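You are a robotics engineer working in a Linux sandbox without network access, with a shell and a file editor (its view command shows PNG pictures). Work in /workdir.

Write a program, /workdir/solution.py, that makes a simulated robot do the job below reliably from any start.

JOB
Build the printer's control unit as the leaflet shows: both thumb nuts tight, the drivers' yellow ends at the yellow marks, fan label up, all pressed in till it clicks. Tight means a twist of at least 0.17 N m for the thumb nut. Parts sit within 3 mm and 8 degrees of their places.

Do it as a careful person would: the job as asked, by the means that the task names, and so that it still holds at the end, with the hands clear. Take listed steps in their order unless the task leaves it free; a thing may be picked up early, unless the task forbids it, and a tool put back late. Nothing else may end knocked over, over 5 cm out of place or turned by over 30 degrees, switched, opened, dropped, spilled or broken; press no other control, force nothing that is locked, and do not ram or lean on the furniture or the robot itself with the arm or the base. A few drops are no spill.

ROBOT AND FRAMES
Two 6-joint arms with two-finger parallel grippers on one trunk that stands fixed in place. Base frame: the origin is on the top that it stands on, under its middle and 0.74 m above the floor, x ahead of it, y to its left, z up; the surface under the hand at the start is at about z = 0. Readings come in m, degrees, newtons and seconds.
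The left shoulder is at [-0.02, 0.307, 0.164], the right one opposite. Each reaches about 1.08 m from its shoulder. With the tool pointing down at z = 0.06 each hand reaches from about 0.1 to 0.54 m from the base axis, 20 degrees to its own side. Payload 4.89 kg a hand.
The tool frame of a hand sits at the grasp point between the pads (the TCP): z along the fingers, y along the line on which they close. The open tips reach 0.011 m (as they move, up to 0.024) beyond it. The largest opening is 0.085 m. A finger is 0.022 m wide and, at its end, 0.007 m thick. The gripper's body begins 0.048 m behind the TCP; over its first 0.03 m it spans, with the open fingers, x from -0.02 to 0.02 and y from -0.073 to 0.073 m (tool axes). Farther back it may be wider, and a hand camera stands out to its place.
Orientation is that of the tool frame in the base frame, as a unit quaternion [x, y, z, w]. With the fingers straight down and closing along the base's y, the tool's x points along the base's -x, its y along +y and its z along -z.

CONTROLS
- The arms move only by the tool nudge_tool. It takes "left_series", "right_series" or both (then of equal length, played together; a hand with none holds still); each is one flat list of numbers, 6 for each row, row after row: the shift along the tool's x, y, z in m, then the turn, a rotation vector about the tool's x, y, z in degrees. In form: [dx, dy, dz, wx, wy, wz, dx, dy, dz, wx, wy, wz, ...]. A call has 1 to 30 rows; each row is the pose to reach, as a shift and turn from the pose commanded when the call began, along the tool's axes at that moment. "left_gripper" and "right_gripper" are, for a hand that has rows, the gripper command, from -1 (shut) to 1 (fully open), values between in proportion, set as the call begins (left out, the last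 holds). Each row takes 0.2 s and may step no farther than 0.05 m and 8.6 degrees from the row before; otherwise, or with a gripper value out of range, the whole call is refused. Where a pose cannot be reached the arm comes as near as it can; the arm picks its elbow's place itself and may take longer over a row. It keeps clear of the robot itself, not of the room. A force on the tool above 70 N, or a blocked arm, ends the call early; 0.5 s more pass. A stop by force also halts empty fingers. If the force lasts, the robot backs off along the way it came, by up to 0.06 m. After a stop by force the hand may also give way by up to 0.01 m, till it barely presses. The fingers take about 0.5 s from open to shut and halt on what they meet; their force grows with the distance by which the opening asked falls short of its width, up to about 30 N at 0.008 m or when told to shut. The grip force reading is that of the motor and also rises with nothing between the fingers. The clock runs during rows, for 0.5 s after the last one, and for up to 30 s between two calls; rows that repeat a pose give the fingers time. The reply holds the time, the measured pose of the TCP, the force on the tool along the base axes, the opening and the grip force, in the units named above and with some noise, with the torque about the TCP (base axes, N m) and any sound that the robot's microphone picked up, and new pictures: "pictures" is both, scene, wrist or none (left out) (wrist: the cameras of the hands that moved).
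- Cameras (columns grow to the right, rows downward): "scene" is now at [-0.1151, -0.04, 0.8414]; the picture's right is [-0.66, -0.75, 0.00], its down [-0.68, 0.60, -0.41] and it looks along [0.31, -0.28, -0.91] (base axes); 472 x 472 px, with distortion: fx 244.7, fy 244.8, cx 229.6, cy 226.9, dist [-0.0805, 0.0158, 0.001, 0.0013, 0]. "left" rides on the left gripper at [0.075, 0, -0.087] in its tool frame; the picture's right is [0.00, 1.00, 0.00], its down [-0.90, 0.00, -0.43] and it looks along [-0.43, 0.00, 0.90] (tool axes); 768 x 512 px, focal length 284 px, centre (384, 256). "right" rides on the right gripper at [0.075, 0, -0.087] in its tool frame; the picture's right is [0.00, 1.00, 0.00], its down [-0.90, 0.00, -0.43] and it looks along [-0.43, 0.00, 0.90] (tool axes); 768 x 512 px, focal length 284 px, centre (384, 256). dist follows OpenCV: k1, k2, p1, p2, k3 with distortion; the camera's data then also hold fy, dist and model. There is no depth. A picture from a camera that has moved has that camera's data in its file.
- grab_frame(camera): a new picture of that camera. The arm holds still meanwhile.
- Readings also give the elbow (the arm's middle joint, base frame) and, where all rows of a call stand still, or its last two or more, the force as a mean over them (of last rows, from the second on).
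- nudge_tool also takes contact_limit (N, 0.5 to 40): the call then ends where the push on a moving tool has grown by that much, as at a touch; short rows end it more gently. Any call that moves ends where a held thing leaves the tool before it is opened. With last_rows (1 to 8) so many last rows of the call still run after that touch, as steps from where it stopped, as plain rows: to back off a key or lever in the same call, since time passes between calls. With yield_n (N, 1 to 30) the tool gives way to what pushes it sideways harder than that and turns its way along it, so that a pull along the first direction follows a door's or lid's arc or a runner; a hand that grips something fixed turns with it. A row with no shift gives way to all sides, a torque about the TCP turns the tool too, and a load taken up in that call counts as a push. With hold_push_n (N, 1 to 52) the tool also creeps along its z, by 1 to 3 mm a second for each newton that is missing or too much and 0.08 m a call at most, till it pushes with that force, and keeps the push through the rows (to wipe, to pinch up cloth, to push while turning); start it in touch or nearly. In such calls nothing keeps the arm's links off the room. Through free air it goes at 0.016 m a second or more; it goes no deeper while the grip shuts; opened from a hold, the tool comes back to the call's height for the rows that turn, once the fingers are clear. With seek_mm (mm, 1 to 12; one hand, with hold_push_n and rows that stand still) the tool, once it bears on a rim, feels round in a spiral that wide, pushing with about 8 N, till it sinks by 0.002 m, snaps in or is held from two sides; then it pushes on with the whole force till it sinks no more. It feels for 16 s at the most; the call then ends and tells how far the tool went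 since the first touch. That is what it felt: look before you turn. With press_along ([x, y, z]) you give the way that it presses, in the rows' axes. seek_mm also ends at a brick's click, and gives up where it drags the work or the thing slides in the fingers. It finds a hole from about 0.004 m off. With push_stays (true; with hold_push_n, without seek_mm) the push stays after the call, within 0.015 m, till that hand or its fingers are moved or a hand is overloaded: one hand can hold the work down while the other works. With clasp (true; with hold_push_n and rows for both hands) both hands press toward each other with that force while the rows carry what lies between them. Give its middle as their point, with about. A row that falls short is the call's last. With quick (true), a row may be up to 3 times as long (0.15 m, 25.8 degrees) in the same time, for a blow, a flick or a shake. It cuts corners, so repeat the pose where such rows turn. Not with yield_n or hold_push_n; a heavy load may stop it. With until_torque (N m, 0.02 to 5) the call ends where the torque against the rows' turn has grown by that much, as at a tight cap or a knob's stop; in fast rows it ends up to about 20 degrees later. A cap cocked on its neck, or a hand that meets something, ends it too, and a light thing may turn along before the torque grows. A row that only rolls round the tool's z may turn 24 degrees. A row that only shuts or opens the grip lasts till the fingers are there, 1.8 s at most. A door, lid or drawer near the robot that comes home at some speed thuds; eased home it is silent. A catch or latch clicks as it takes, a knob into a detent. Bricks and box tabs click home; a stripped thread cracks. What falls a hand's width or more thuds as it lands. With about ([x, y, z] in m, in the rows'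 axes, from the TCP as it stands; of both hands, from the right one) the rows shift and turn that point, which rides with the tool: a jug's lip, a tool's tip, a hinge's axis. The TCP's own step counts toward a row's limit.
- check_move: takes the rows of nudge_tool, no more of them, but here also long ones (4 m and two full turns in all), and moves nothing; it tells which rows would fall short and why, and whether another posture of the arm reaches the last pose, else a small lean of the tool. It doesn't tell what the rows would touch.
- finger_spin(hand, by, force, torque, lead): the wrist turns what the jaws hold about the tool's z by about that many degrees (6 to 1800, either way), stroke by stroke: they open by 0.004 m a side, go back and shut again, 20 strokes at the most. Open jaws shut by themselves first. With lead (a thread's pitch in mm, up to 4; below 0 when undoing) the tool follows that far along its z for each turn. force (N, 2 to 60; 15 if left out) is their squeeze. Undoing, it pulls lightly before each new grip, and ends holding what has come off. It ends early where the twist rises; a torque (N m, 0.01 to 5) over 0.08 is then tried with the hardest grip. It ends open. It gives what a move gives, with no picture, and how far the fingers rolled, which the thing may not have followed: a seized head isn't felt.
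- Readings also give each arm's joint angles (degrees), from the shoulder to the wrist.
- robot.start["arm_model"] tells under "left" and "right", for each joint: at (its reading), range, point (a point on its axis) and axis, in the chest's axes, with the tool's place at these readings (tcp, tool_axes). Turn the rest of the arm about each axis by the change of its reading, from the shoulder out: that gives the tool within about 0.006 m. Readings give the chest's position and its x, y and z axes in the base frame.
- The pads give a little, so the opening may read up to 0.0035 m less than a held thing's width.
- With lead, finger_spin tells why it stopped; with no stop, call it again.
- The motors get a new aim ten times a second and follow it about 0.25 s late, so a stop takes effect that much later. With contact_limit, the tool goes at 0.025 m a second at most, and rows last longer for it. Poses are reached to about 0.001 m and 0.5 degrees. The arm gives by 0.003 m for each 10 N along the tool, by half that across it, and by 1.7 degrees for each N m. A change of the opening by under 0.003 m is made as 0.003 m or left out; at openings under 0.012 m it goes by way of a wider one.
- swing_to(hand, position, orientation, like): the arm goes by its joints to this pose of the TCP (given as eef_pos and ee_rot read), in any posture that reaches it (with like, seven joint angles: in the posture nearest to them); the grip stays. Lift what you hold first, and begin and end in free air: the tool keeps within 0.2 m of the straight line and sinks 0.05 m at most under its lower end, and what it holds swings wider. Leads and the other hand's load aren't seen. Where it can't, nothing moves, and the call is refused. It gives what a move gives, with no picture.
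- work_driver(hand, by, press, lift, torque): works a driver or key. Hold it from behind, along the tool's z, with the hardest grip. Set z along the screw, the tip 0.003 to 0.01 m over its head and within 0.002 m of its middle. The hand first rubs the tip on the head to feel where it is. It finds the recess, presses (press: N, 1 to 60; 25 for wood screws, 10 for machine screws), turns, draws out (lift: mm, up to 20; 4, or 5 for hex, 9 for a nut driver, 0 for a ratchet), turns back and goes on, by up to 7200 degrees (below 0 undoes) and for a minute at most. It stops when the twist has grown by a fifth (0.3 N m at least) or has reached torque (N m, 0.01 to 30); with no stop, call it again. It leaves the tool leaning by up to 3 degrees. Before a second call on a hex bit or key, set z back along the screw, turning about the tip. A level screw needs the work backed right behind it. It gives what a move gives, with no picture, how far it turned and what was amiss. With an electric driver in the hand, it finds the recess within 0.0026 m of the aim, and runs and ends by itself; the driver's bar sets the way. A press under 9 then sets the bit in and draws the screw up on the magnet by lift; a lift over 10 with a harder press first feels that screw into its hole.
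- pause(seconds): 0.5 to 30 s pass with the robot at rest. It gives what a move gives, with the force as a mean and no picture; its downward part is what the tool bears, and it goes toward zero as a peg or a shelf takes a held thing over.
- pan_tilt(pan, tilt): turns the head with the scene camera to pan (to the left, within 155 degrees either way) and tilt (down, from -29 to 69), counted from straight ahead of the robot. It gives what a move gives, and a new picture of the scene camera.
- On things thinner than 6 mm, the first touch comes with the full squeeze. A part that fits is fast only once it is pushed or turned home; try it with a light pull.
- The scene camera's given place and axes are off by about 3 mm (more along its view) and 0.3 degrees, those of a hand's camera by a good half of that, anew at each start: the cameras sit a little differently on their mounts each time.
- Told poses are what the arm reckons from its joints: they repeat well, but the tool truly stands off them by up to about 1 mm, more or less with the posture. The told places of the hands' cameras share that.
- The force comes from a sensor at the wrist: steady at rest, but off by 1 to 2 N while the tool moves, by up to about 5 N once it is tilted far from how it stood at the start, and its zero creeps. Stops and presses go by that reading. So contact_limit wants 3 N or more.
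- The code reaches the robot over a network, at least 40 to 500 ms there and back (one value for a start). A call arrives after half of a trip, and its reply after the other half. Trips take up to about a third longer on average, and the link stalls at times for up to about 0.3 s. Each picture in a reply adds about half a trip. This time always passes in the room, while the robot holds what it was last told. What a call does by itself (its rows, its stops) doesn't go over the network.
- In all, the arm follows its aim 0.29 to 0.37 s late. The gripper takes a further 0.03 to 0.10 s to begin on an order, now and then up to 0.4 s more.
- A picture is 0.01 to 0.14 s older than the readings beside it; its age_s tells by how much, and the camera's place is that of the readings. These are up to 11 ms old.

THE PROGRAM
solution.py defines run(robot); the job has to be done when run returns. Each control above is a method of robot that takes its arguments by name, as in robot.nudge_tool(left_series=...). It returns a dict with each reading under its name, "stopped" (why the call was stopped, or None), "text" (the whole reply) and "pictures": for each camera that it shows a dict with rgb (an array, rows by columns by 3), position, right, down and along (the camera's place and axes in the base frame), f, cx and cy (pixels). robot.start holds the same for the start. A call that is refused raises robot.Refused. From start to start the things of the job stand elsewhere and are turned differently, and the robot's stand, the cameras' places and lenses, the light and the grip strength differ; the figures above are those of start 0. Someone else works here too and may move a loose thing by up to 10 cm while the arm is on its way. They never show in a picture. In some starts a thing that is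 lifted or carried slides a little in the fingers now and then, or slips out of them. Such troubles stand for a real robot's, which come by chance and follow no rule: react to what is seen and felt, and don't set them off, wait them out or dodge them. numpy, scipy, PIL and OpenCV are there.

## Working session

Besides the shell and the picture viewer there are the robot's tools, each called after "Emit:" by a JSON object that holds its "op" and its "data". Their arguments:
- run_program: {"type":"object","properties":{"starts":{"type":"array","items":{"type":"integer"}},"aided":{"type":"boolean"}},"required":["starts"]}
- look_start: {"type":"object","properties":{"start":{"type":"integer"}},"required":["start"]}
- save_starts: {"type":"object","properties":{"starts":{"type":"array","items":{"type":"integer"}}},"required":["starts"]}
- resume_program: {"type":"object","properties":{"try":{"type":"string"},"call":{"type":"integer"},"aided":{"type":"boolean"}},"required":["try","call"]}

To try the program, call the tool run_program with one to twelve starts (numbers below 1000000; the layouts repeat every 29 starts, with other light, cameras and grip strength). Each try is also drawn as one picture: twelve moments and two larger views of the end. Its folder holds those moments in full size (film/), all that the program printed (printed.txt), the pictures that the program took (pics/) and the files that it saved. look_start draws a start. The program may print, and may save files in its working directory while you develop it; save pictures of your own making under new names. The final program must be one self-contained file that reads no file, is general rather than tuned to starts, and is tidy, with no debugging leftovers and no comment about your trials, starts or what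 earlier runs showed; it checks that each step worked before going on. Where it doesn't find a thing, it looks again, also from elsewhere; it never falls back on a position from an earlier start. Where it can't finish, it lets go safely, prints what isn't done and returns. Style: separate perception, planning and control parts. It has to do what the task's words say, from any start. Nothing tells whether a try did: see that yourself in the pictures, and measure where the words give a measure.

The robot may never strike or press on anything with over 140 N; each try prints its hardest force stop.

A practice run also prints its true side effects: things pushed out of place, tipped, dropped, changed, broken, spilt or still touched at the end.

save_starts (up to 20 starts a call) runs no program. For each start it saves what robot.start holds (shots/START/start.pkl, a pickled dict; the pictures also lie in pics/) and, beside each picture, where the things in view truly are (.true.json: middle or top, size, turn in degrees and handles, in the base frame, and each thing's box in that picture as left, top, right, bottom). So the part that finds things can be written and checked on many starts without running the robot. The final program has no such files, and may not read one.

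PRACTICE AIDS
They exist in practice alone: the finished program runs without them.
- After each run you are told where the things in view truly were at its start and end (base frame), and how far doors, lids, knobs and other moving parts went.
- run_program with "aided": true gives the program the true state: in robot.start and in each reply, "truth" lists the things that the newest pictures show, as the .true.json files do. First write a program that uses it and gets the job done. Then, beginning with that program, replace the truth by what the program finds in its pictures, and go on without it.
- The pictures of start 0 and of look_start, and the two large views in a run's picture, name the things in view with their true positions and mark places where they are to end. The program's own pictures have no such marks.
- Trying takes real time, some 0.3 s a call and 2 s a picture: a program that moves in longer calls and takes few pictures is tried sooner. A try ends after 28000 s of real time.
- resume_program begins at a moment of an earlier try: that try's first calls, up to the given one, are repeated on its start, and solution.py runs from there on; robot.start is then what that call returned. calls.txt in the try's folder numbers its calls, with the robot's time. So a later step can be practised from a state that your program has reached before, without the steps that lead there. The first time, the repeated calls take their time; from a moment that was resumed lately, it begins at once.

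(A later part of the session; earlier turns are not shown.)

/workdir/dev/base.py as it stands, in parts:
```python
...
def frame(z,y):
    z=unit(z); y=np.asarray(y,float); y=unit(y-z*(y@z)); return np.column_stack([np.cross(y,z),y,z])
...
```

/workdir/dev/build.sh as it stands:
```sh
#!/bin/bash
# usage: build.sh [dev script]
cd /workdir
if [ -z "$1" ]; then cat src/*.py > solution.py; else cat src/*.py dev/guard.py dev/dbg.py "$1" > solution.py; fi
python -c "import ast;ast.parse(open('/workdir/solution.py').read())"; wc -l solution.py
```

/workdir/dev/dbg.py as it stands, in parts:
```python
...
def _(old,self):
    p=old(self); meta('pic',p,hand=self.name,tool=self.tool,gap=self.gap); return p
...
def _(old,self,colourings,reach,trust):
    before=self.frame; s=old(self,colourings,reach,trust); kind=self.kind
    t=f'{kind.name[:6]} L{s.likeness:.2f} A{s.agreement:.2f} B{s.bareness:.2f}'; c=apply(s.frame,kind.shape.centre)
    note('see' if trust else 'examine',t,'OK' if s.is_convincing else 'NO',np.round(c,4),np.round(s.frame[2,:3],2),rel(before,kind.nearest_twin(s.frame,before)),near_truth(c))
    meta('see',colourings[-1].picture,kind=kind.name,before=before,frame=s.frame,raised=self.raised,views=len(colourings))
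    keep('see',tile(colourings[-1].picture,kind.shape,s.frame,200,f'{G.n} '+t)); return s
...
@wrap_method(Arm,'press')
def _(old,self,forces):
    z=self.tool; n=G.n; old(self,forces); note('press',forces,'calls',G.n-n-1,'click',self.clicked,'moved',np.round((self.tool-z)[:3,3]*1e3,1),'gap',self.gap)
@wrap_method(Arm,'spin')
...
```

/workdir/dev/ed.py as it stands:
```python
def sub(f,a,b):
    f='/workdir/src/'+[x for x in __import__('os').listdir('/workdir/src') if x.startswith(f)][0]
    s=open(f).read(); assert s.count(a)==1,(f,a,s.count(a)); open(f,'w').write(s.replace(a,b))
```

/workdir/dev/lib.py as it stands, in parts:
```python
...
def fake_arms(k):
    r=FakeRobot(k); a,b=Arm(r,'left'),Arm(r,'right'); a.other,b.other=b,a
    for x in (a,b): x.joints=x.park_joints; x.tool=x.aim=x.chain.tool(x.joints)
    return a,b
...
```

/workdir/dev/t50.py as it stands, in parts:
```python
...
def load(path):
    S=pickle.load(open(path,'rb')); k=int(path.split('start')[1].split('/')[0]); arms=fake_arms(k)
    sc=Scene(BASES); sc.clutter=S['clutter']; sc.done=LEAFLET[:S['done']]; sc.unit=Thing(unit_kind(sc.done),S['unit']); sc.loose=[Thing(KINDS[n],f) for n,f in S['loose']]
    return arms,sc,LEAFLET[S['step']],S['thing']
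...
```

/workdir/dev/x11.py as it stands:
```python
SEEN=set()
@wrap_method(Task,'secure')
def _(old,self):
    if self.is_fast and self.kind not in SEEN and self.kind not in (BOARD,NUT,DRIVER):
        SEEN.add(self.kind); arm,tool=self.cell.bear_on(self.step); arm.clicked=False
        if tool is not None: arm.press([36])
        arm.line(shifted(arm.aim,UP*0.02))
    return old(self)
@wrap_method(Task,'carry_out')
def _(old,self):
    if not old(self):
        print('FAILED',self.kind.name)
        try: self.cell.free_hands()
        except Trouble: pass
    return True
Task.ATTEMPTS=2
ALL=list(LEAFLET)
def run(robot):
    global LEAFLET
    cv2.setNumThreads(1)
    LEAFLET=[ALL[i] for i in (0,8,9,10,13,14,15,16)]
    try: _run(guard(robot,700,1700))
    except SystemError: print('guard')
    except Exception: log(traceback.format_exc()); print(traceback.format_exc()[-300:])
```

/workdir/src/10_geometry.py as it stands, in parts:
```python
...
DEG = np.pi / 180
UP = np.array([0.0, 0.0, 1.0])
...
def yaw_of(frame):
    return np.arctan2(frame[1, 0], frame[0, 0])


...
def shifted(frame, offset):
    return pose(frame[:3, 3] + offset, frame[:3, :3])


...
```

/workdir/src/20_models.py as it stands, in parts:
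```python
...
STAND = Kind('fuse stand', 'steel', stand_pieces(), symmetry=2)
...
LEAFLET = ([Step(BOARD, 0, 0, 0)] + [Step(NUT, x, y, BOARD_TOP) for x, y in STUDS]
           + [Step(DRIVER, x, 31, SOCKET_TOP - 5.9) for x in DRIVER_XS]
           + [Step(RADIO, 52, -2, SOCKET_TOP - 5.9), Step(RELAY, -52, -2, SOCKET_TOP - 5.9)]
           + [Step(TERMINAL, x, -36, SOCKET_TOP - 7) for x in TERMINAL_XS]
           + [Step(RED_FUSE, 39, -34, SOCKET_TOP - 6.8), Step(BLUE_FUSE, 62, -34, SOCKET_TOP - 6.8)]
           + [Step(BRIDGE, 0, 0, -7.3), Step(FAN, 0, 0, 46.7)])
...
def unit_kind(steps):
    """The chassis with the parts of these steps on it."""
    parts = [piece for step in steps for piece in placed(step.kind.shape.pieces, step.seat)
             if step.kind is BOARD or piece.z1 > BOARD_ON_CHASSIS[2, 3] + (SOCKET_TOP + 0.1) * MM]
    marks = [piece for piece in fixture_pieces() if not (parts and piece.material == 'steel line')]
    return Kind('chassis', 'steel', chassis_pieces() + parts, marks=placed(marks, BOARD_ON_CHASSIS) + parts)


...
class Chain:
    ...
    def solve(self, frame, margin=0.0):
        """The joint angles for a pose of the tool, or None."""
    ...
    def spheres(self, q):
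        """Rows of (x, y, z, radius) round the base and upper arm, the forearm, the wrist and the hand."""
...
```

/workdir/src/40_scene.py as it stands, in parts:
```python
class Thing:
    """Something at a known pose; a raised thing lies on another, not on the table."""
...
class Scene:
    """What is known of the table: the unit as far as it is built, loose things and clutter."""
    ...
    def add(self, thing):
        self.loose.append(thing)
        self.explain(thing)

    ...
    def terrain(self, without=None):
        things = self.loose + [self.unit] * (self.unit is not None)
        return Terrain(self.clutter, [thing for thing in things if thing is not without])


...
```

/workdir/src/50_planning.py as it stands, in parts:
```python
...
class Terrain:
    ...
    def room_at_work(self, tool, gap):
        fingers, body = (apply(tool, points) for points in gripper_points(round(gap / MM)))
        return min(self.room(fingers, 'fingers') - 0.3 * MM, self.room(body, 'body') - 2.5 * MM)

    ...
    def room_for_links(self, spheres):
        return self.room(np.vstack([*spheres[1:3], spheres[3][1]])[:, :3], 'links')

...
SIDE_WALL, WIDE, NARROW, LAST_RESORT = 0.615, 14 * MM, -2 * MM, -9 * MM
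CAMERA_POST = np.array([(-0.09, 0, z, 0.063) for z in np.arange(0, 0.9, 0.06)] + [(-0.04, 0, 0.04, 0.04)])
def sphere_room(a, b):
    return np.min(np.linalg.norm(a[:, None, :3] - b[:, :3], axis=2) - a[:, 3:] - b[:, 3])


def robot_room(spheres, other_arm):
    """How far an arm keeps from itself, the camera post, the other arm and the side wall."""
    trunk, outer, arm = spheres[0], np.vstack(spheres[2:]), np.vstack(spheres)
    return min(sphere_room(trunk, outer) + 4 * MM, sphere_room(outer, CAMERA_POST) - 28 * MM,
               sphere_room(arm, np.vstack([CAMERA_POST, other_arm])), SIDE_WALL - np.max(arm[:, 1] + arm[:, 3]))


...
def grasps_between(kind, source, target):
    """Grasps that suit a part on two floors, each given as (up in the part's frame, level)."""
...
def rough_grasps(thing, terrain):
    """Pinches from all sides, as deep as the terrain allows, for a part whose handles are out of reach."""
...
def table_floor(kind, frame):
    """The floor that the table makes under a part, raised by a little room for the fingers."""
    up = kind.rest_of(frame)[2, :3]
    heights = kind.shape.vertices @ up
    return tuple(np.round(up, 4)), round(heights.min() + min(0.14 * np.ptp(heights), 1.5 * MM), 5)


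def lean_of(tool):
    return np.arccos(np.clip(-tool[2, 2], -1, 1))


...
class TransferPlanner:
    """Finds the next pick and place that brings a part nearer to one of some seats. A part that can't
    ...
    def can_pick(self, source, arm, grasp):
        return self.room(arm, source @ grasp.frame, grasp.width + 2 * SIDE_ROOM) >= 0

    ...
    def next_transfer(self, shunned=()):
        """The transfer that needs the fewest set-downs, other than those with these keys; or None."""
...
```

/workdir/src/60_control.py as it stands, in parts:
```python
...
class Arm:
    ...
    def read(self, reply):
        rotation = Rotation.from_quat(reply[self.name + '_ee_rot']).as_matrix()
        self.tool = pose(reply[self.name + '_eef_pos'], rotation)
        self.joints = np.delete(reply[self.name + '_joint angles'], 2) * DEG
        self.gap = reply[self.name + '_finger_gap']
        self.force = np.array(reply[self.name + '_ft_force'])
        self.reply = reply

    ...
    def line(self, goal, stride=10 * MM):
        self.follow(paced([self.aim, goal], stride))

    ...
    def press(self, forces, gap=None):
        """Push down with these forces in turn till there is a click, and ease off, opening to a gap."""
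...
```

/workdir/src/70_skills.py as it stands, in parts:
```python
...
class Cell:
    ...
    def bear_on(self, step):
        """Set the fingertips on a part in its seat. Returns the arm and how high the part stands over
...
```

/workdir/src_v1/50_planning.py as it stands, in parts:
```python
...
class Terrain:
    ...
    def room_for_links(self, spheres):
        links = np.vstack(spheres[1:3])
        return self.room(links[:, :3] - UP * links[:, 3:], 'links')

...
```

```bash
cd /workdir; python - <<'E'
exec(open('/workdir/dev/ed.py').read())
sub('50','''np.vstack([*spheres[1:3], spheres[3][1]])''','''np.vstack(spheres[1:3])''')
E
sed -n 126,160p runs/019_start148/log.txt | cut -c1-200; tail -12 runs/019_start148/log.txt | cut -c1-200; grep -n "no board" -B6 -A3 runs/015_start123/log.txt | cut -c1-220 | head -40
```

```text
[337 910s] TROUBLE the red fuse does not go in ['carry_out', 'move_on', 'insert']
[337 910s] TROUBLE no way for the right arm ['free_hands', 'put_aside', 'set_down', 'carry', 'travel', 'cross']
[337 910s] result False
[337 910s] TROUBLE no way for the right arm ['free_hands', 'put_aside', 'set_down', 'carry', 'travel', 'cross']
[337 910s] ===== blue fuse wall 827 cpu 99 mem 169
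[339 917s] examine blue f L0.85 A0.85 B1.00 OK [ 0.4554 -0.2454  0.0025] [1. 0. 0.] [ 0.   0.5 -1.7] [-2.1 -0.  -0. ] [('blade fuse', [-0.4, 0.4, 0.5], 90)]
[339 917s] plan blue fuse left table  lean 0 0 w 18.8 area 51 [ 0.4762 -0.2632] 0.4s
[341 929s] see blue f L0.61 A0.71 B1.00 OK [ 0.4552 -0.2449  0.0025] [1. 0. 0.] [ 0.   0.  -0.5] [-0.4 -0.  -0. ] [('blade fuse', [-0.2, -0.1, 0.5], 90)]
[345 937s] picked 0.0187
[346 940s] inhand blue fuse  0.46 [-0.3  0.3 -0. ] [-0.  0. -0.]
[348 946s] let_go blue fuse foot z -0.2 F [-0.1 -0.5  0.4]
[350 949s] plan blue fuse right final  lean 48 42 w 18.8 area 25 [0.4047 0.0612] 0.3s
[353 962s] see blue f L0.65 A0.73 B1.00 OK [ 0.472  -0.2723  0.0025] [ 1. -0.  0.] [ 0.  -0.9  0.4] [-0.1  0.  -0. ] [('blade fuse', [-1.0, -0.7, 0.5], 90)]
[357 971s] picked 0.0187
[358 976s] inhand blue fuse NONE 0.18 [0. 0. 0.] [0. 0. 0.]
[358 976s] refit fuse stand True 0.65 [-0.2  3.  -0. ] [0.  0.  1.7] z 0.0 0.1s
[359 979s] inhand blue fuse  0.71 [ 4.8 -0.   4.6] [ 0. -0.  0.]
[359 979s] refit fuse stand True 0.39 [ 0.1 -0.2  0. ] [ 0.  0. -0.] z 0.0 0.2s
[361 985s] feed blue fuse True short 0.0 calls 1 [-0.5 -0.1 -0.6] [-0.1  0.1  0.1] tool [-0.1 -0.1  0. ]
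[361 985s] let_go blue fuse foot z 4.6 F [-1.5 -0.2  0.9]
[363 988s] plan blue fuse left final  lean 0 0 w 5.0 area 191 [ 0.2927 -0.1437] 0.5s
[367 1004s] see blue f L0.53 A-0.38 B0.70 NO [0.4125 0.0644 0.0147] [0. 0. 1.] [-2.9  5.2  0. ] [0. 0. 0.] []
[368 1006s] examine blue f L0.88 A-0.49 B0.70 NO [0.4095 0.0683 0.0147] [0. 0. 1.] [-7.   2.3  0. ] [0.  0.  0.6] []
[370 1012s] examine blue f L0.52 A-0.49 B0.70 NO [0.4084 0.0637 0.0147] [0. 0. 1.] [-2.3  1.   0. ] [ 0.   0.  -1.2] []
[370 1012s] TROUBLE the blue fuse is not where it was ['carry_out', 'move_on', 'pick']
[384 1059s] refit chassis True 0.67 [ 1.2  1.  -0.4] [ 0.   0.  -0.1] z 0.0 0.3s
[384 1059s] survey [ 0.3282 -0.1324  0.    ] -92 ['fan bridge'] 35s
[385 1066s] examine fuse s L0.21 A-0.19 B0.60 NO [ 0.029  -0.6207  0.0065] [0. 0. 1.] [-9.6  2.6 -0.7] [0.  0.  0.1] []
[387 1073s] examine fuse s L0.56 A0.64 B0.93 OK [0.4061 0.0827 0.0102] [0. 0. 1.] [-3.6 -0.8  3.2] [0. 0. 0.] [('blade fuse', [-5.1, 5.3, -3.2], 90)]
[388 1078s] examine blue f L0.34 A0.06 B0.74 NO [ 0.3727 -0.3814  0.0094] [0. 1. 0.] [-1.3  0.   0. ] [0.  5.4 0. ] [('stepper driver', [-1.7, -4.6, 2.6], 0)]
[389 1083s] examine blue f L0.42 A-0.12 B0.74 NO [ 0.3726 -0.3805  0.0094] [0. 1. 0.] [-0.6  0.  -0.5] [0.  5.3 0. ] [('stepper driver', [-1.6, -5.5, 2.6], 0)]
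[390 1085s] examine blue f L0.65 A0.24 B0.75 OK [ 0.3391 -0.356   0.0094] [0. 1. 0.] [-0.  -0.  25.4] [  0.  166.4   0. ] [('stepper driver', [3.9, 8.0, -2.4], 97)]
[390 1085s] plan blue fuse left table  lean 0 0 w 5.0 area 210 [ 0.47   -0.2824] 0.4s
[391 1090s] see blue f L0.40 A0.34 B0.77 NO [ 0.3421 -0.3489  0.0094] [0. 1. 0.] [16.4 -0.  14.2] [ -0.  -99.4  -0. ] [('stepper driver', [0.9, 0.9, -2.4], 97)]
[392 1092s] examine blue f L0.44 A0.21 B0.71 NO [ 0.3433 -0.3528  0.0094] [0. 1. 0.] [ 7.9 -0.  21.9] [  -0.  -149.1   -0. ] [('stepper driver', [-0.3, 4.8, -2.4], 97)]
[453 1288s] refit chassis True 0.6 [ 0.4 -0.2  0. ] [ 0.  0. -0.] z 0.0 0.4s
[454 1291s] inhand fan  0.62 [-0.1  0.3  0.1] [-0. -0. -0.]
[454 1291s] refit chassis True 0.61 [-0.1 -0.1 -0. ] [0. 0. 0.] z 0.0 0.4s
[456 1298s] feed fan True short 0.0 calls 1 [0.1 0.2 1.4] [ 0.2 -0.1  0. ] tool [ 0.2  0.1 -0. ]
[459 1302s] press [14, 24, 34, 44] calls 2 click True moved [-0.1  0.4 -1.4] gap 0.0499
[459 1302s] let_go fan foot z 59.8 F [ 0.6 -0.5  0. ]
[464 1314s] bear fan left -0.3 gap 0.0421
[466 1318s] press [36] calls 1 click False moved [0.5 0.  0.2] gap 0.0416
[467 1320s] TROUBLE the left arm did not get there (stopped in row 3 (left hand): the held thing left the tool; the commanded pose is now the measured one) ['carry_out', 'line', 'follow']
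[481 1367s] refit chassis True 0.72 [1.4 1.1 0.4] [ 0.   0.  -0.3] z 0.0 0.5s
[481 1367s] survey [ 0.3281 -0.1322  0.    ] -92 ['fuse stand'] 32s
[481 1367s] result True
7-[15 77s] examine board L0.12 A-0.40 B0.86 NO [0.0398 0.1816 0.0139] [ 0. -0.  1.] [-17.1   2.4   0.3] [ 0.2 -0.1 -0.5] []
8-[15 77s] TROUBLE the board is not where it was ['carry_out', 'move_on', 'pick']
9-[29 136s] refit chassis True 0.74 [ 1.4 -0.6 -4.8] [ 0.   0.2 -0. ] z -1.4 0.7s
10-[29 136s] survey [ 0.2665 -0.0903 -0.0014] -90 ['fan bridge', 'fuse stand'] 55s
11-[30 143s] examine board L0.69 A0.61 B0.98 OK [-0.0049  0.1432  0.013 ] [-0.  0.  1.] [ 0.5  3.4 -1.6] [ 0.3  0.2 -0.4] [('control board', [-0.1, -1.2, 1.0], 0)]
12-[30 143s] NOPLAN board [-0.0049  0.1432  0.013 ] 2.5s
13:[30 143s] TROUBLE no board is in sight and within reach ['carry_out', 'move_on', 'plan']
14-[44 209s] refit chassis True 0.77 [ 0.3 -1.2 -3.7] [ 0.2 -0.   0.2] z -1.3 0.6s
15-[44 209s] survey [ 0.2664 -0.0904 -0.0013] -90 ['board', 'fan bridge', 'fuse stand'] 60s
16-[44 209s] NOPLAN board [-0.0039  0.1401  0.0133] 0.2s
17:[44 209s] TROUBLE no board is in sight and within reach ['carry_out', 'move_on', 'plan']
18-[59 269s] refit chassis True 0.74 [ 0.2 -0.9 -4.6] [ 0.2  0.1 -0. ] z -1.4 0.6s
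19-[59 269s] survey [ 0.2666 -0.0903 -0.0014] -90 ['fan bridge', 'fuse stand'] 57s
20-[60 276s] examine board L0.70 A0.63 B0.98 OK [-0.0049  0.1431  0.0129] [-0.  0.  1.] [ 0.9  3.  -0.8] [ 0.2  0.3 -0.4] [('control board', [-0.1, -1.1, 1.1], 0)]
21-[60 276s] NOPLAN board [-0.0049  0.1431  0.0129] 0.1s
22:[60 276s] TROUBLE no board is in sight and within reach ['carry_out', 'move_on', 'plan']
23-[60 276s] result False
```

```bash
cd /workdir; ls runs/*/state*.pkl | head -20; cat dev/t90.py | head -30; grep -l "state" dev/t*.py
```

```text
runs/011_start0/state107.pkl
runs/011_start0/state27.pkl
runs/011_start0/state349.pkl
runs/011_start0/state363.pkl
runs/011_start0/state47.pkl
runs/011_start1/state124.pkl
runs/011_start1/state160.pkl
runs/011_start1/state179.pkl
runs/011_start1/state326.pkl
runs/011_start2/state145.pkl
runs/011_start2/state29.pkl
runs/011_start3/state30.pkl
runs/011_start3/state34.pkl
runs/011_start4/state12.pkl
runs/011_start7/state12.pkl
runs/015_start123/state30.pkl
runs/015_start123/state44.pkl
runs/015_start123/state60.pkl
import sys; CASES=[tuple(map(int,a.split(':'))) for a in sys.argv[1:]]; sys.argv[1:]=['x']
exec(open('/workdir/dev/t57.py').read())
def upto(K,I):
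    sc=scene_of(K); arms=fake_arms(K)
    for i,step in enumerate(LEAFLET):
        ths=[t for t in sc.loose if t.kind is step.kind]
        if i==I: return sc,arms,ths[0],step
        if ths: sc.loose.remove(ths[0])
        sc.tick_off(step)
def legs(P,transfer):
    arm, grasp, terrain = transfer.arm, transfer.grasp, P.whole_terrain
    pick, place = P.thing.frame @ grasp.frame, transfer.target @ grasp.frame
    view, empty = lookout(pick, terrain), hand_points(FULL_GAP)
    L = ((backed_off(place, P.kind), arm.park_pose, empty), (arm.aim, view, empty),(view, backed_off(pick, P.kind), hand_points(grasp.width + 2 * SIDE_ROOM)),(pick, place, hand_points(grasp.width, apply(inverse(grasp.frame), P.outline))))
    return arm.name[0]+''.join(str(int(bool(plan_route(arm.chain, a, b, terrain, p, arm.other.parked,NARROW)))) for a,b,p in L)
for K,I in CASES:
    sc,arms,th,step=upto(K,I); kind=th.kind; print('==',K,I,kind.name)
    for j in range(4):
        seats=[sc.known(STAND)[0].seat(h) for h in HOLDERS] if kind in FUSES else [sc.unit.seat(step.seat)]
        P=TransferPlanner(arms,sc,th,seats,NARROW); s=th.frame; print(' at',th.centre,s[2,:3],round(yaw_of(s)/DEG),'spots',np.round(P.spots[:4],2).tolist())
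        for name,g in (('seat',P.into_seat(s)),('t0',P.via_table(s,P.spots,0)),('t1',P.via_table(s,P.spots[:8],1)),('open',P.into_the_open(s))):
            c=Counter(legs(P,t) for t in itertools.islice(g,12)); print('   ',name,dict(c),flush=True)
            if any(k.endswith('1111') for k in c): break
        tr=P.next_transfer()
        if tr is None or tr.final: break
        th.frame=kind.settled(tr.target)
dev/t50.py
dev/t53.py
dev/t54.py
dev/t55.py
dev/t56.py
```

```bash
cd /workdir; cat dev/t57.py; cat > dev/t113.py <<'E'
# replay a dumped planner state: t113.py RUN N [dx dy]
import sys; A=sys.argv[1:]; sys.argv[1:]=['x']
exec(open('/workdir/dev/t57.py').read())
d=pickle.load(open(f'/workdir/runs/{A[0]}/state{A[1]}.pkl','rb')); KINDS['fuse stand']=STAND
arms=fake_arms(0); sc=Scene([a.chain.shoulder for a in arms]); sc.clutter=d['clutter']; sc.done=LEAFLET[:d['done']]; sc.unit=Thing(unit_kind(sc.done),d['unit'])
sc.loose=[Thing(KINDS[k],f) for k,f in d['loose']]; th=Thing(KINDS[d['kind']],d['thing'],d['raised']); sc.loose.append(th)
print(th.centre,th.frame[2,:3],yaw_of(th.frame)/DEG)
for margin in (WIDE,NARROW,LAST_RESORT):
    t=time.time(); P=TransferPlanner(arms,sc,th,d['seats'],margin); tr=P.next_transfer()
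    print(margin,tr and (tr.arm.name,tr.final,tr.grasp.rough,lean_of(th.frame@tr.grasp.frame)/DEG,tr.grasp.width,tr.target[:3,3]),round(time.time()-t,1))
    print('  pickable',[sum(P.can_pick(th.frame,a,g) for g in grasps_between(th.kind,table_floor(th.kind,th.frame),table_floor(th.kind,th.frame))) for a in arms],[sum(P.can_pick(th.frame,a,g) for g in rough_grasps(th,P.terrain)) for a in arms])
E
timeout 200 python dev/t113.py 015_start123 30
```

```text
exec(open('/workdir/dev/t54.py').read())
KINDS['fuse stand']=STAND
def stand_of(k,S):
    path=f'/workdir/dev/cache/stand{k}.pkl'
    if not os.path.exists(path):
        P,T=survey_data(k); sv=Survey([Colouring(p) for p in P],BASES); sv.explain([Thing(CHASSIS,S['unit'])])
        c=max(sv.sightings(STAND),key=lambda s:s.worth); print('stand',k,c.frame[:3,3],round(yaw_of(c.frame)/DEG),round(c.worth,2)); pickle.dump(flat_pose(*c.frame[:2,3],0,yaw_of(c.frame)),open(path,'wb'))
    return pickle.load(open(path,'rb'))
def scene_of(k):
    S=pickle.load(open(f'/workdir/dev/cache/{k}.pkl','rb')); sc=Scene(BASES); sv=Survey.__new__(Survey)
    sv.free=np.unpackbits(S['free'])[:len(LEVELS)*MAP_SHAPE[0]*MAP_SHAPE[1]].reshape(len(LEVELS),*MAP_SHAPE)>0; sv.seen=S['seen']; sv.wall=S['wall']
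    things=[]
    if not any(n=='fuse stand' for n,f in S['things']): S['things'].append(('fuse stand',stand_of(k,S)))
    for n,f in S['things']:
        kind=KINDS[n]; f=f.copy()
        if kind is NUT: f=flat_pose(*apply(f,NUT.shape.centre)[:2],0,0.1)
        things.append(Thing(kind,f)); sv.free|=footprint(kind.shape,f,14*MM)
    sc.survey=sv; sc.clutter=sv.heights(); sc.unit=Thing(CHASSIS,S['unit']); sc.loose=things
    return sc
if sys.argv[1]!='x':
 for k in map(int,sys.argv[1:]):
  sc=scene_of(k); arms=fake_arms(k); out=[]; t0=time.time(); stand=sc.known(STAND)[0]
  for i,step in enumerate(LEAFLET):
    ths=[t for t in sc.loose if t.kind is step.kind]
    if not ths: out.append('-'); sc.tick_off(step); continue
    th=ths[0]; s=''; t=time.time(); f0=th.frame.copy()
    for j in range(5):
        tostand=step.kind in FUSES and not th.raised
        seats=[stand.seat(h) for h in HOLDERS] if tostand else [sc.unit.seat(step.seat)]; tr=TransferPlanner(arms,sc,th,seats,WIDE).next_transfer()
        if tr is None: s+='~'; tr=TransferPlanner(arms,sc,th,seats,NARROW).next_transfer()
        if tr is None: s+=f'NONE({step.kind.name} {f0[:2,3].round(3)} {f0[2,:3].round(1)})'; break
        s+=('R' if tr.grasp.rough else '')+tr.arm.name[0]
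        if tr.final:
            tool=tr.target@tr.grasp.frame; l=round(lean_of(tool)/DEG); sh=max(-sc.terrain(th).room_at_work(tool,tr.grasp.width+2*RELEASE_ROOM),0)
            s+=(str(l) if l>3 else '')+(f's{sh*1e3:.0f}' if sh>0 else '')
            if not tostand: break
            th.raised=True; s+='>'
        th.frame=tr.target if tr.final else step.kind.settled(tr.target)
    else: s+='LOOP'
    out.append(s+(f'[{time.time()-t:.0f}s]' if time.time()-t>15 else '')); sc.loose.remove(th); sc.tick_off(step)
    seat=sc.unit.seat(step.seat)
    if step.kind is not BOARD and next(TransferPlanner(arms,sc,Thing(step.kind,seat),[seat],NARROW).presses(),None) is None: out[-1]+='!NOPRESS'
  print(k,' '.join(out),f'{time.time()-t0:.0f}s',flush=True)
[-0.005  0.143  0.013] [-0.004  0.001  1.   ] 42.52119947382839
0.014 None 4.3
  pickable [0, 0] [0, 0]
-0.002 None 0.7
  pickable [0, 0] [0, 0]
-0.009000000000000001 None 0.8
  pickable [0, 0] [0, 0]
```

```bash
cd /workdir; sed -n 206,224p src/20_models.py; cat >> dev/t113.py <<'E'
if len(A)>2:
  fl=table_floor(th.kind,th.frame); print(arms[0].chain.limits/DEG, arms[0].chain.shoulder)
  for g in grasps_between(th.kind,fl,fl):
    for a in arms:
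        tool=th.frame@g.frame; low,high=(a.chain.solve(shifted(tool,UP*l),6*DEG) for l in (0,0.07))
        if low is None or high is None: print(a.name,round(lean_of(tool)/DEG),'IK'); continue
        sp=a.chain.spheres(low); outer=np.vstack(sp[2:]); arm=np.vstack(sp)
        print(a.name,round(lean_of(tool)/DEG),np.round(low/DEG),'work',round(P.terrain.room_at_work(tool,g.width+0.008),3),'links',round(P.terrain.room_for_links(sp),3),'robot',np.round([sphere_room(sp[0],outer)+0.004,sphere_room(outer,CAMERA_POST)-0.028,sphere_room(arm,CAMERA_POST),sphere_room(arm,a.other.parked)],3))
E
timeout 200 python dev/t113.py 015_start123 30 1 | tail -48
```

```text
    def settled(self, frame):
        """The pose that a part comes to rest in when it is let go on the table like this."""
        toppling = Rotation.align_vectors([UP], [frame[:3, :3] @ self.rest_of(frame)[2, :3]])[0].as_matrix()
        return shifted(grounded(self.shape, toppling @ frame[:3, :3]), apply(frame, self.shape.mass_centre) * (1, 1, 0))


BOARD = Kind('board', 'pcb', board_pieces(), handles('yx', 2.5, -3.1, 34, 16, 12, 27.7), 1, fit(13, 3, 13, 27.7))
NUT = Kind('thumb nut', 'brass', nut_pieces(), handles('x', 0, 0, 23.6, 23.6, 8.5, 18), 12, fit(11, 7, 10.3, 18))
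DRIVER = Kind('driver', 'navy', driver_pieces(),
              handles('x', 0, 2.5, 12, 12, 9.6, 23.6) + handles('y', 0, 0, 15.2, 20.7, 5.9, 9.6),
              1, fit(5.9, 3.7, 10, 23.6))
RADIO = Kind('radio', 'black', radio_pieces(),
             handles('xy', 0, 0, 16.9, 19.5, 10.3, 19.3) + handles('x', 0, 0, 24, 21, 5.9, 10.3),
             2, fit(5.9, 3.7, 10.6, 19.3, 13.5, tap=7), [(0, 100)])
RELAY = Kind('relay', 'white', relay_pieces(), handles('xy', 0, 0, 19.6, 15.7, 8.1, 24),
             2, fit(5.9, 3.7, 9, 24, tap=7))
TERMINAL = Kind('terminal block', 'green', terminal_pieces(), handles('xy', 0, 0, 18.6, 12.6, 7, 20.8),
                2, fit(7, 4.4, 9.5, 21.2))
-0.009000000000000001 None 0.5
  pickable [0, 0] [0, 0]
[[-170.  170.]
 [ -95.  112.]
 [   2.  164.]
 [ -66.  273.]
 [-170.  170.]
 [-175.  175.]] [0.06  0.42  0.164]
left 0 [ 74. -14. 154. 140.  90. 116.] work 0.011 links 0.155 robot [ 0.052 -0.043 -0.015  0.411]
right 0 [ 82.  24. 111. 134.  90.  40.] work 0.011 links 0.118 robot [ 0.244 -0.057 -0.029  0.005]
left 0 [ 74. -14. 154. 140.  90. -64.] work 0.011 links 0.155 robot [0.052 0.    0.028 0.42 ]
right 0 [  82.   24.  111.  134.   90. -140.] work 0.011 links 0.118 robot [ 0.244 -0.057 -0.029 -0.037]
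left 20 IK
right 20 [ 77.  29.  99. 112.  79.  33.] work 0.008 links 0.201 robot [ 0.265  0.001  0.029 -0.035]
left 20 IK
right 20 [  77.   29.   99.  112.   79. -147.] work 0.008 links 0.201 robot [ 0.265  0.027  0.055 -0.038]
left 20 [ 89.  -1. 142. 127. 105. 133.] work 0.01 links 0.173 robot [ 0.12  -0.073 -0.045  0.394]
right 20 [ 89.  23. 120. 157. 104.  45.] work 0.01 links 0.079 robot [ 0.218 -0.123 -0.095  0.046]
left 20 [ 89.  -1. 142. 127. 105. -47.] work 0.01 links 0.173 robot [ 0.12  -0.058 -0.03   0.396]
right 20 [  89.   23.  120.  157.  104. -135.] work 0.01 links 0.079 robot [ 0.218 -0.123 -0.095  0.001]
left 35 IK
right 35 [74. 35. 90. 94. 72. 27.] work 0.009 links 0.172 robot [ 0.27   0.033  0.042 -0.062]
left 35 IK
right 35 [  74.   35.   90.   94.   72. -153.] work 0.009 links 0.172 robot [ 0.27   0.038  0.042 -0.062]
left 35 [ 96.   8. 133. 114. 112. 144.] work -0.021 links 0.172 robot [ 0.165 -0.094 -0.066  0.382]
right 35 [ 95.  28. 124. 175. 117.  47.] work -0.021 links 0.033 robot [ 0.202 -0.107 -0.079  0.08 ]
left 35 [ 96.   8. 133. 114. 112. -36.] work -0.021 links 0.172 robot [ 0.165 -0.094 -0.066  0.382]
right 35 [  95.   28.  124.  175.  117. -133.] work -0.021 links 0.033 robot [ 0.202 -0.107 -0.079  0.038]
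left 0 [ 74. -14. 154. 140.  90.  27.] work 0.012 links 0.155 robot [ 0.052 -0.015  0.013  0.431]
right 0 [ 82.  24. 111. 135.  90. 130.] work 0.012 links 0.117 robot [ 0.244 -0.058 -0.03  -0.002]
left 0 [  74.  -14.  154.  140.   90. -153.] work 0.012 links 0.155 robot [ 0.052 -0.015  0.013  0.392]
right 0 [ 82.  24. 111. 135.  90. -50.] work 0.012 links 0.117 robot [ 0.244 -0.058 -0.03  -0.002]
left 20 [ 67.  -5. 144. 120.  83.  18.] work 0.008 links 0.114 robot [ 0.087 -0.024  0.004  0.394]
right 20 [ 75.  21. 123. 155.  73. 124.] work 0.008 links 0.081 robot [ 0.207 -0.025  0.003  0.018]
left 20 [  67.   -5.  144.  120.   83. -162.] work 0.008 links 0.114 robot [ 0.108 -0.024  0.004  0.367]
right 20 [ 75.  21. 123. 155.  73. -56.] work 0.008 links 0.081 robot [ 0.207 -0.025  0.003  0.018]
left 20 IK
right 20 [ 89.  31.  97. 113. 104. 138.] work 0.008 links 0.167 robot [ 0.267 -0.034 -0.006 -0.011]
left 20 IK
right 20 [ 89.  31.  97. 113. 104. -42.] work 0.008 links 0.167 robot [ 0.267 -0.034 -0.006 -0.011]
left 35 [ 64.   4. 137. 107.  80.  14.] work -0.014 links 0.082 robot [ 0.111 -0.022  0.006  0.346]
right 35 [ 68.  24. 131. 171.  59. 120.] work -0.014 links 0.044 robot [ 0.176 -0.022  0.006  0.033]
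left 35 [  64.    4.  137.  107.   80. -166.] work -0.014 links 0.082 robot [ 0.148 -0.022  0.006  0.346]
right 35 [ 68.  24. 131. 171.  59. -60.] work -0.014 links 0.044 robot [ 0.176 -0.022  0.006  0.038]
left 35 IK
right 35 [ 92.  38.  86.  96. 112. 145.] work 0.006 links 0.168 robot [ 0.27   0.006  0.013 -0.014]
left 35 IK
right 35 [ 92.  38.  86.  96. 112. -35.] work 0.006 links 0.168 robot [ 0.27   0.006  0.013 -0.014]
```

```bash
cd /workdir; cat >> dev/t113.py <<'E'
  g=grasps_between(th.kind,fl,fl)[1]; a=arms[0]; tool=th.frame@g.frame
  for l in (0,0.02,0.05,0.07,0.1,0.15):
        q=a.chain.solve(shifted(tool,UP*l),6*DEG)
        if q is None: print(l,'IK'); continue
        sp=a.chain.spheres(q); outer=np.vstack(sp[2:]); arm=np.vstack(sp)
        print(l,np.round(q/DEG),np.round([sphere_room(sp[0],outer)+0.004,sphere_room(outer,CAMERA_POST)-0.028,sphere_room(arm,CAMERA_POST),sphere_room(arm,a.other.parked),robot_room(sp,a.other.parked)],4))
E
timeout 200 python dev/t113.py 015_start123 30 1 | tail -6
```

```text
0 [ 74. -14. 154. 140.  90. -64.] [0.052 0.    0.028 0.42  0.   ]
0.02 [ 74. -19. 152. 133.  90. -64.] [0.062 0.002 0.029 0.42  0.002]
0.05 [ 74. -24. 149. 125.  90. -64.] [ 0.08  -0.001  0.027  0.42  -0.03 ]
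0.07 [ 74. -27. 147. 120.  90. -64.] [ 0.093  0.002  0.03   0.42  -0.047]
0.1 [ 74. -30. 143. 113.  90. -64.] [ 0.103 -0.001  0.027  0.423 -0.067]
0.15 [ 74. -33. 137. 104.  90. -64.] [ 0.111  0.     0.028  0.43  -0.088]
```

```bash
cd /workdir; python - <<'E'
p='/workdir/dev/dbg.py'; s=open(p).read()
s=s.replace("""def _(old,self,forces):
    z=self.tool; n=G.n; old(self,forces);""","""def _(old,self,forces,gap=None):
    z=self.tool; n=G.n; old(self,forces,gap);""")
open(p,'w').write(s)
p='/workdir/dev/x11.py'; s=open(p).read()
s=s.replace("""        SEEN.add(self.kind); arm,tool=self.cell.bear_on(self.step); arm.clicked=False
        if tool is not None: arm.press([36])
        arm.line(shifted(arm.aim,UP*0.02))
""","""        SEEN.add(self.kind); self.is_fast=False
""").replace("Task.ATTEMPTS=2","Task.ATTEMPTS=3")
open(p,'w').write(s)
E
dev/build.sh dev/x11.py
```

```text
2364 solution.py
```

Emit:
{"op": "run_program", "data": {"starts": [145,147,149,153], "aided": true}}

```text
start 145: the program ran to its end; ended at 1431 s after 575 calls; force stops 0; side effects: none; picture: runs/023_start145/film.png
truly, at the start (base frame, m): controller chassis middle [0.31, -0.488, 0.02], turned -90.0 degrees; control board middle [0.101, -0.225, 0.014], turned -144.0 degrees; stepper driver middle [0.163, -0.6, 0.007], turned 54.0 degrees; stepper driver middle [0.089, -0.649, 0.007], turned 177.0 degrees; stepper driver middle [0.233, -0.733, 0.007], turned -40.0 degrees; stepper driver middle [0.395, -0.727, 0.007], turned -109.0 degrees; stepper driver middle [0.343, -0.743, 0.007], turned -22.0 degrees; terminal block middle [0.393, -0.678, 0.007], turned 54.0 degrees; terminal block middle [0.464, -0.522, 0.007], turned 139.0 degrees; terminal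 block middle [0.402, -0.795, 0.007], turned -58.0 degrees; blade fuse middle [0.431, -0.474, 0.003], turned 175.0 degrees; blade fuse middle [0.628, -0.14, 0.003], turned 82.0 degrees; relay middle [0.425, 0.007, 0.008], turned 138.0 degrees; radio module middle [0.481, -0.183, 0.009], turned -45.0 degrees; thumb nut middle [0.502, -0.359, 0.009], turned -114.0 degrees; thumb nut middle [0.448, -0.303, 0.009], turned -28.0 degrees
truly, at the end (base frame, m): controller chassis middle [0.31, -0.489, 0.02], turned -90.0 degrees; control board middle [0.311, -0.439, 0.028], turned -91.0 degrees; stepper driver middle [0.163, -0.6, 0.007], turned 54.0 degrees; stepper driver middle [0.089, -0.649, 0.007], turned 177.0 degrees; stepper driver middle [0.233, -0.733, 0.007], turned -40.0 degrees; stepper driver middle [0.395, -0.727, 0.007], turned -109.0 degrees; terminal block middle [0.276, -0.393, 0.028], turned 91.0 degrees; blade fuse middle [0.302, -0.239, 0.003], turned -91.0 degrees; blade fuse middle [0.633, -0.137, 0.003], turned 81.0 degrees; relay middle [0.31, -0.387, 0.028], turned -91.0 degrees; radio module middle [0.308, -0.491, 0.035], turned -91.0 degrees; thumb nut middle [0.502, -0.359, 0.009], turned -114.0 degrees; thumb nut middle [0.448, -0.303, 0.009], turned -28.0 degrees; fan bridge middle [0.311, -0.439, 0.039], turned -90.0 degrees; board fan middle [0.311, -0.439, 0.068], turned 180.0 degrees; winder base middle [0.318, 0.361, 0.041], turned -90.0 degrees
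red fuse: the red fuse does not go in
red fuse: the red fuse does not go in
red fuse: the red fuse does not go in
FAILED red fuse
blue fuse: the blue fuse is not where it was
blue fuse: the blue fuse is not where it was
blue fuse: the blue fuse is not in the fingers as it should be
FAILED blue fuse
fan: the right arm did not get there (stopped in row 3 (right hand): the held thing left the tool; the commanded pose is now the measured one)
The control unit is built.

start 147: the program ran to its end; ended at 1393 s after 624 calls; force stops 0; side effects: cu fuse blue is still touched; picture: runs/023_start147/film.png
truly, at the start (base frame, m): controller chassis middle [0.308, -0.548, 0.02], turned -94.0 degrees; control board middle [0.189, -0.249, 0.014], turned 66.0 degrees; stepper driver middle [0.225, -0.77, 0.007], turned -111.0 degrees; stepper driver middle [0.228, -0.838, 0.007], turned -9.0 degrees; stepper driver middle [0.161, -0.769, 0.007], turned 34.0 degrees; stepper driver middle [0.327, -0.737, 0.007], turned -165.0 degrees; stepper driver middle [0.268, -0.746, 0.007], turned 173.0 degrees; terminal block middle [0.115, -0.724, 0.007], turned 111.0 degrees; terminal block middle [0.426, -0.609, 0.007], turned 147.0 degrees; terminal block middle [0.51, -0.887, 0.007], turned 21.0 degrees; blade fuse middle [0.08, -0.539, 0.003], turned 90.0 degrees; blade fuse middle [0.428, -0.465, 0.003], turned 99.0 degrees; relay middle [0.377, -0.241, 0.008], turned -116.0 degrees; radio module middle [0.336, -0.331, 0.009], turned 92.0 degrees; thumb nut middle [0.469, -0.501, 0.009], turned 162.0 degrees; thumb nut middle [0.487, -0.436, 0.009], turned 125.0 degrees
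truly, at the end (base frame, m): controller chassis middle [0.31, -0.545, 0.02], turned -95.0 degrees; control board middle [0.313, -0.494, 0.028], turned -95.0 degrees; terminal block middle [0.115, -0.724, 0.007], turned 111.0 degrees; terminal block middle [0.282, -0.445, 0.028], turned 86.0 degrees; blade fuse middle [0.302, -0.313, 0.003], turned 89.0 degrees; blade fuse middle [0.414, -0.33, 0.067], turned -107.0 degrees; relay middle [0.316, -0.442, 0.028], turned -95.0 degrees; radio module middle [0.307, -0.546, 0.035], turned -95.0 degrees; thumb nut middle [0.469, -0.501, 0.009], turned 162.0 degrees; thumb nut middle [0.487, -0.436, 0.009], turned 125.0 degrees; board fan middle [0.497, -0.611, 0.008], turned -96.0 degrees; fuse stand middle [0.404, -0.318, 0.006], turned -90.0 degrees; winder base middle [0.318, 0.261, 0.041], turned -90.0 degrees; planet gear middle [0.353, -0.014, 0.01], turned -68.0 degrees; pin cap middle [0.428, -0.004, 0.006], turned 90.0 degrees; control unit leaflet middle [0.645, -0.543, 0.133], turned -89.0 degrees
radio: no way for the right arm
red fuse: the red fuse does not go in
red fuse: the red fuse does not go in
red fuse: the red fuse does not go in
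FAILED red fuse
blue fuse: the blue fuse does not go in
guard

start 149: the program ran to its end; ended at 1465 s after 597 calls; force stops 0; side effects: none; picture: runs/023_start149/film.png
truly, at the start (base frame, m): controller chassis middle [0.21, -0.311, 0.02], turned 91.0 degrees; control board middle [0.148, -0.039, 0.014], turned -110.0 degrees; stepper driver middle [0.207, -0.501, 0.007], turned 177.0 degrees; stepper driver middle [0.326, -0.489, 0.012], turned -102.0 degrees; stepper driver middle [0.238, -0.653, 0.007], turned 118.0 degrees; stepper driver middle [0.299, -0.544, 0.007], turned -38.0 degrees; stepper driver middle [0.22, -0.602, 0.007], turned 143.0 degrees; terminal block middle [0.337, -0.602, 0.007], turned -92.0 degrees; terminal block middle [0.427, -0.3, 0.007], turned -112.0 degrees; terminal block middle [0.439, -0.425, 0.007], turned 148.0 degrees; blade fuse middle [0.471, -0.246, 0.003], turned -80.0 degrees; blade fuse middle [0.559, -0.049, 0.003], turned -143.0 degrees; relay middle [0.32, 0.029, 0.008], turned 51.0 degrees; radio module middle [0.468, -0.17, 0.009], turned -2.0 degrees; thumb nut middle [0.343, -0.403, 0.009], turned -125.0 degrees; thumb nut middle [0.401, -0.219, 0.009], turned 21.0 degrees
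truly, at the end (base frame, m): controller chassis middle [0.211, -0.311, 0.02], turned 91.0 degrees; control board middle [0.212, -0.36, 0.028], turned 91.0 degrees; terminal block middle [0.427, -0.3, 0.007], turned -112.0 degrees; blade fuse middle [0.302, -0.083, 0.01], turned -91.0 degrees; blade fuse middle [0.404, -0.143, 0.014], turned 89.0 degrees; radio module middle [0.213, -0.308, 0.035], turned 91.0 degrees; thumb nut middle [0.401, -0.219, 0.009], turned 21.0 degrees; fan bridge middle [0.426, -0.634, 0.026], turned 148.0 degrees; board fan middle [0.423, -0.513, 0.008], turned -87.0 degrees; fuse stand middle [0.403, -0.123, 0.006], turned -90.0 degrees; control unit leaflet middle [0.642, -0.314, 0.133], turned -90.0 degrees; planet gear middle [0.353, 0.186, 0.01], turned -68.0 degrees
board: the board is not where it was
red fuse: the red fuse does not go in
red fuse: the red fuse does not go in
red fuse: the red fuse does not go in
FAILED red fuse
blue fuse: the blue fuse is not in the fingers as it should be
blue fuse: the blue fuse does not go in
guard

start 153: the program ran to its end; ended at 1362 s after 621 calls; force stops 0; side effects: none; picture: runs/023_start153/film.png
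truly, at the start (base frame, m): controller chassis middle [0.314, -0.146, 0.02], turned -92.0 degrees; control board middle [0.327, 0.232, 0.014], turned -24.0 degrees; stepper driver middle [0.131, -0.229, 0.007], turned -104.0 degrees; stepper driver middle [0.166, -0.311, 0.007], turned -108.0 degrees; stepper driver middle [0.298, -0.471, 0.007], turned -98.0 degrees; stepper driver middle [0.423, -0.325, 0.007], turned 109.0 degrees; stepper driver middle [0.348, -0.394, 0.007], turned 112.0 degrees; terminal block middle [0.404, -0.395, 0.007], turned 113.0 degrees; blade fuse middle [0.491, -0.008, 0.003], turned 178.0 degrees; blade fuse middle [0.132, -0.116, 0.003], turned 92.0 degrees; relay middle [0.267, 0.053, 0.008], turned -81.0 degrees; radio module middle [0.191, 0.002, 0.009], turned 106.0 degrees; thumb nut middle [0.491, -0.104, 0.009], turned 95.0 degrees; thumb nut middle [0.427, -0.01, 0.009], turned 107.0 degrees; fan bridge middle [0.512, -0.447, 0.026], turned 52.0 degrees; board fan middle [0.457, -0.217, 0.008], turned -111.0 degrees
truly, at the end (base frame, m): controller chassis middle [0.315, -0.142, 0.02], turned -93.0 degrees; control board middle [0.318, -0.092, 0.028], turned -93.0 degrees; stepper driver middle [0.131, -0.229, 0.007], turned -104.0 degrees; stepper driver middle [0.166, -0.311, 0.007], turned -108.0 degrees; stepper driver middle [0.357, -0.487, 0.007], turned -98.0 degrees; stepper driver middle [0.423, -0.325, 0.007], turned 109.0 degrees; stepper driver middle [0.348, -0.394, 0.007], turned 112.0 degrees; terminal block middle [0.284, -0.044, 0.028], turned -94.0 degrees; terminal block middle [0.182, -0.378, 0.007], turned 158.0 degrees; terminal block middle [0.404, -0.395, 0.007], turned 113.0 degrees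; blade fuse middle [0.302, 0.092, 0.003], turned 89.0 degrees; blade fuse middle [0.478, 0.17, 0.003], turned 90.0 degrees; relay middle [0.318, -0.04, 0.028], turned -93.0 degrees; radio module middle [0.313, -0.144, 0.035], turned -93.0 degrees; thumb nut middle [0.491, -0.104, 0.009], turned 95.0 degrees; thumb nut middle [0.427, -0.01, 0.009], turned 107.0 degrees
red fuse: the red fuse does not go in
red fuse: the red fuse does not go in
red fuse: the red fuse does not go in
FAILED red fuse
blue fuse: the blue fuse does not go in
blue fuse: the blue fuse does not go in
guard
```

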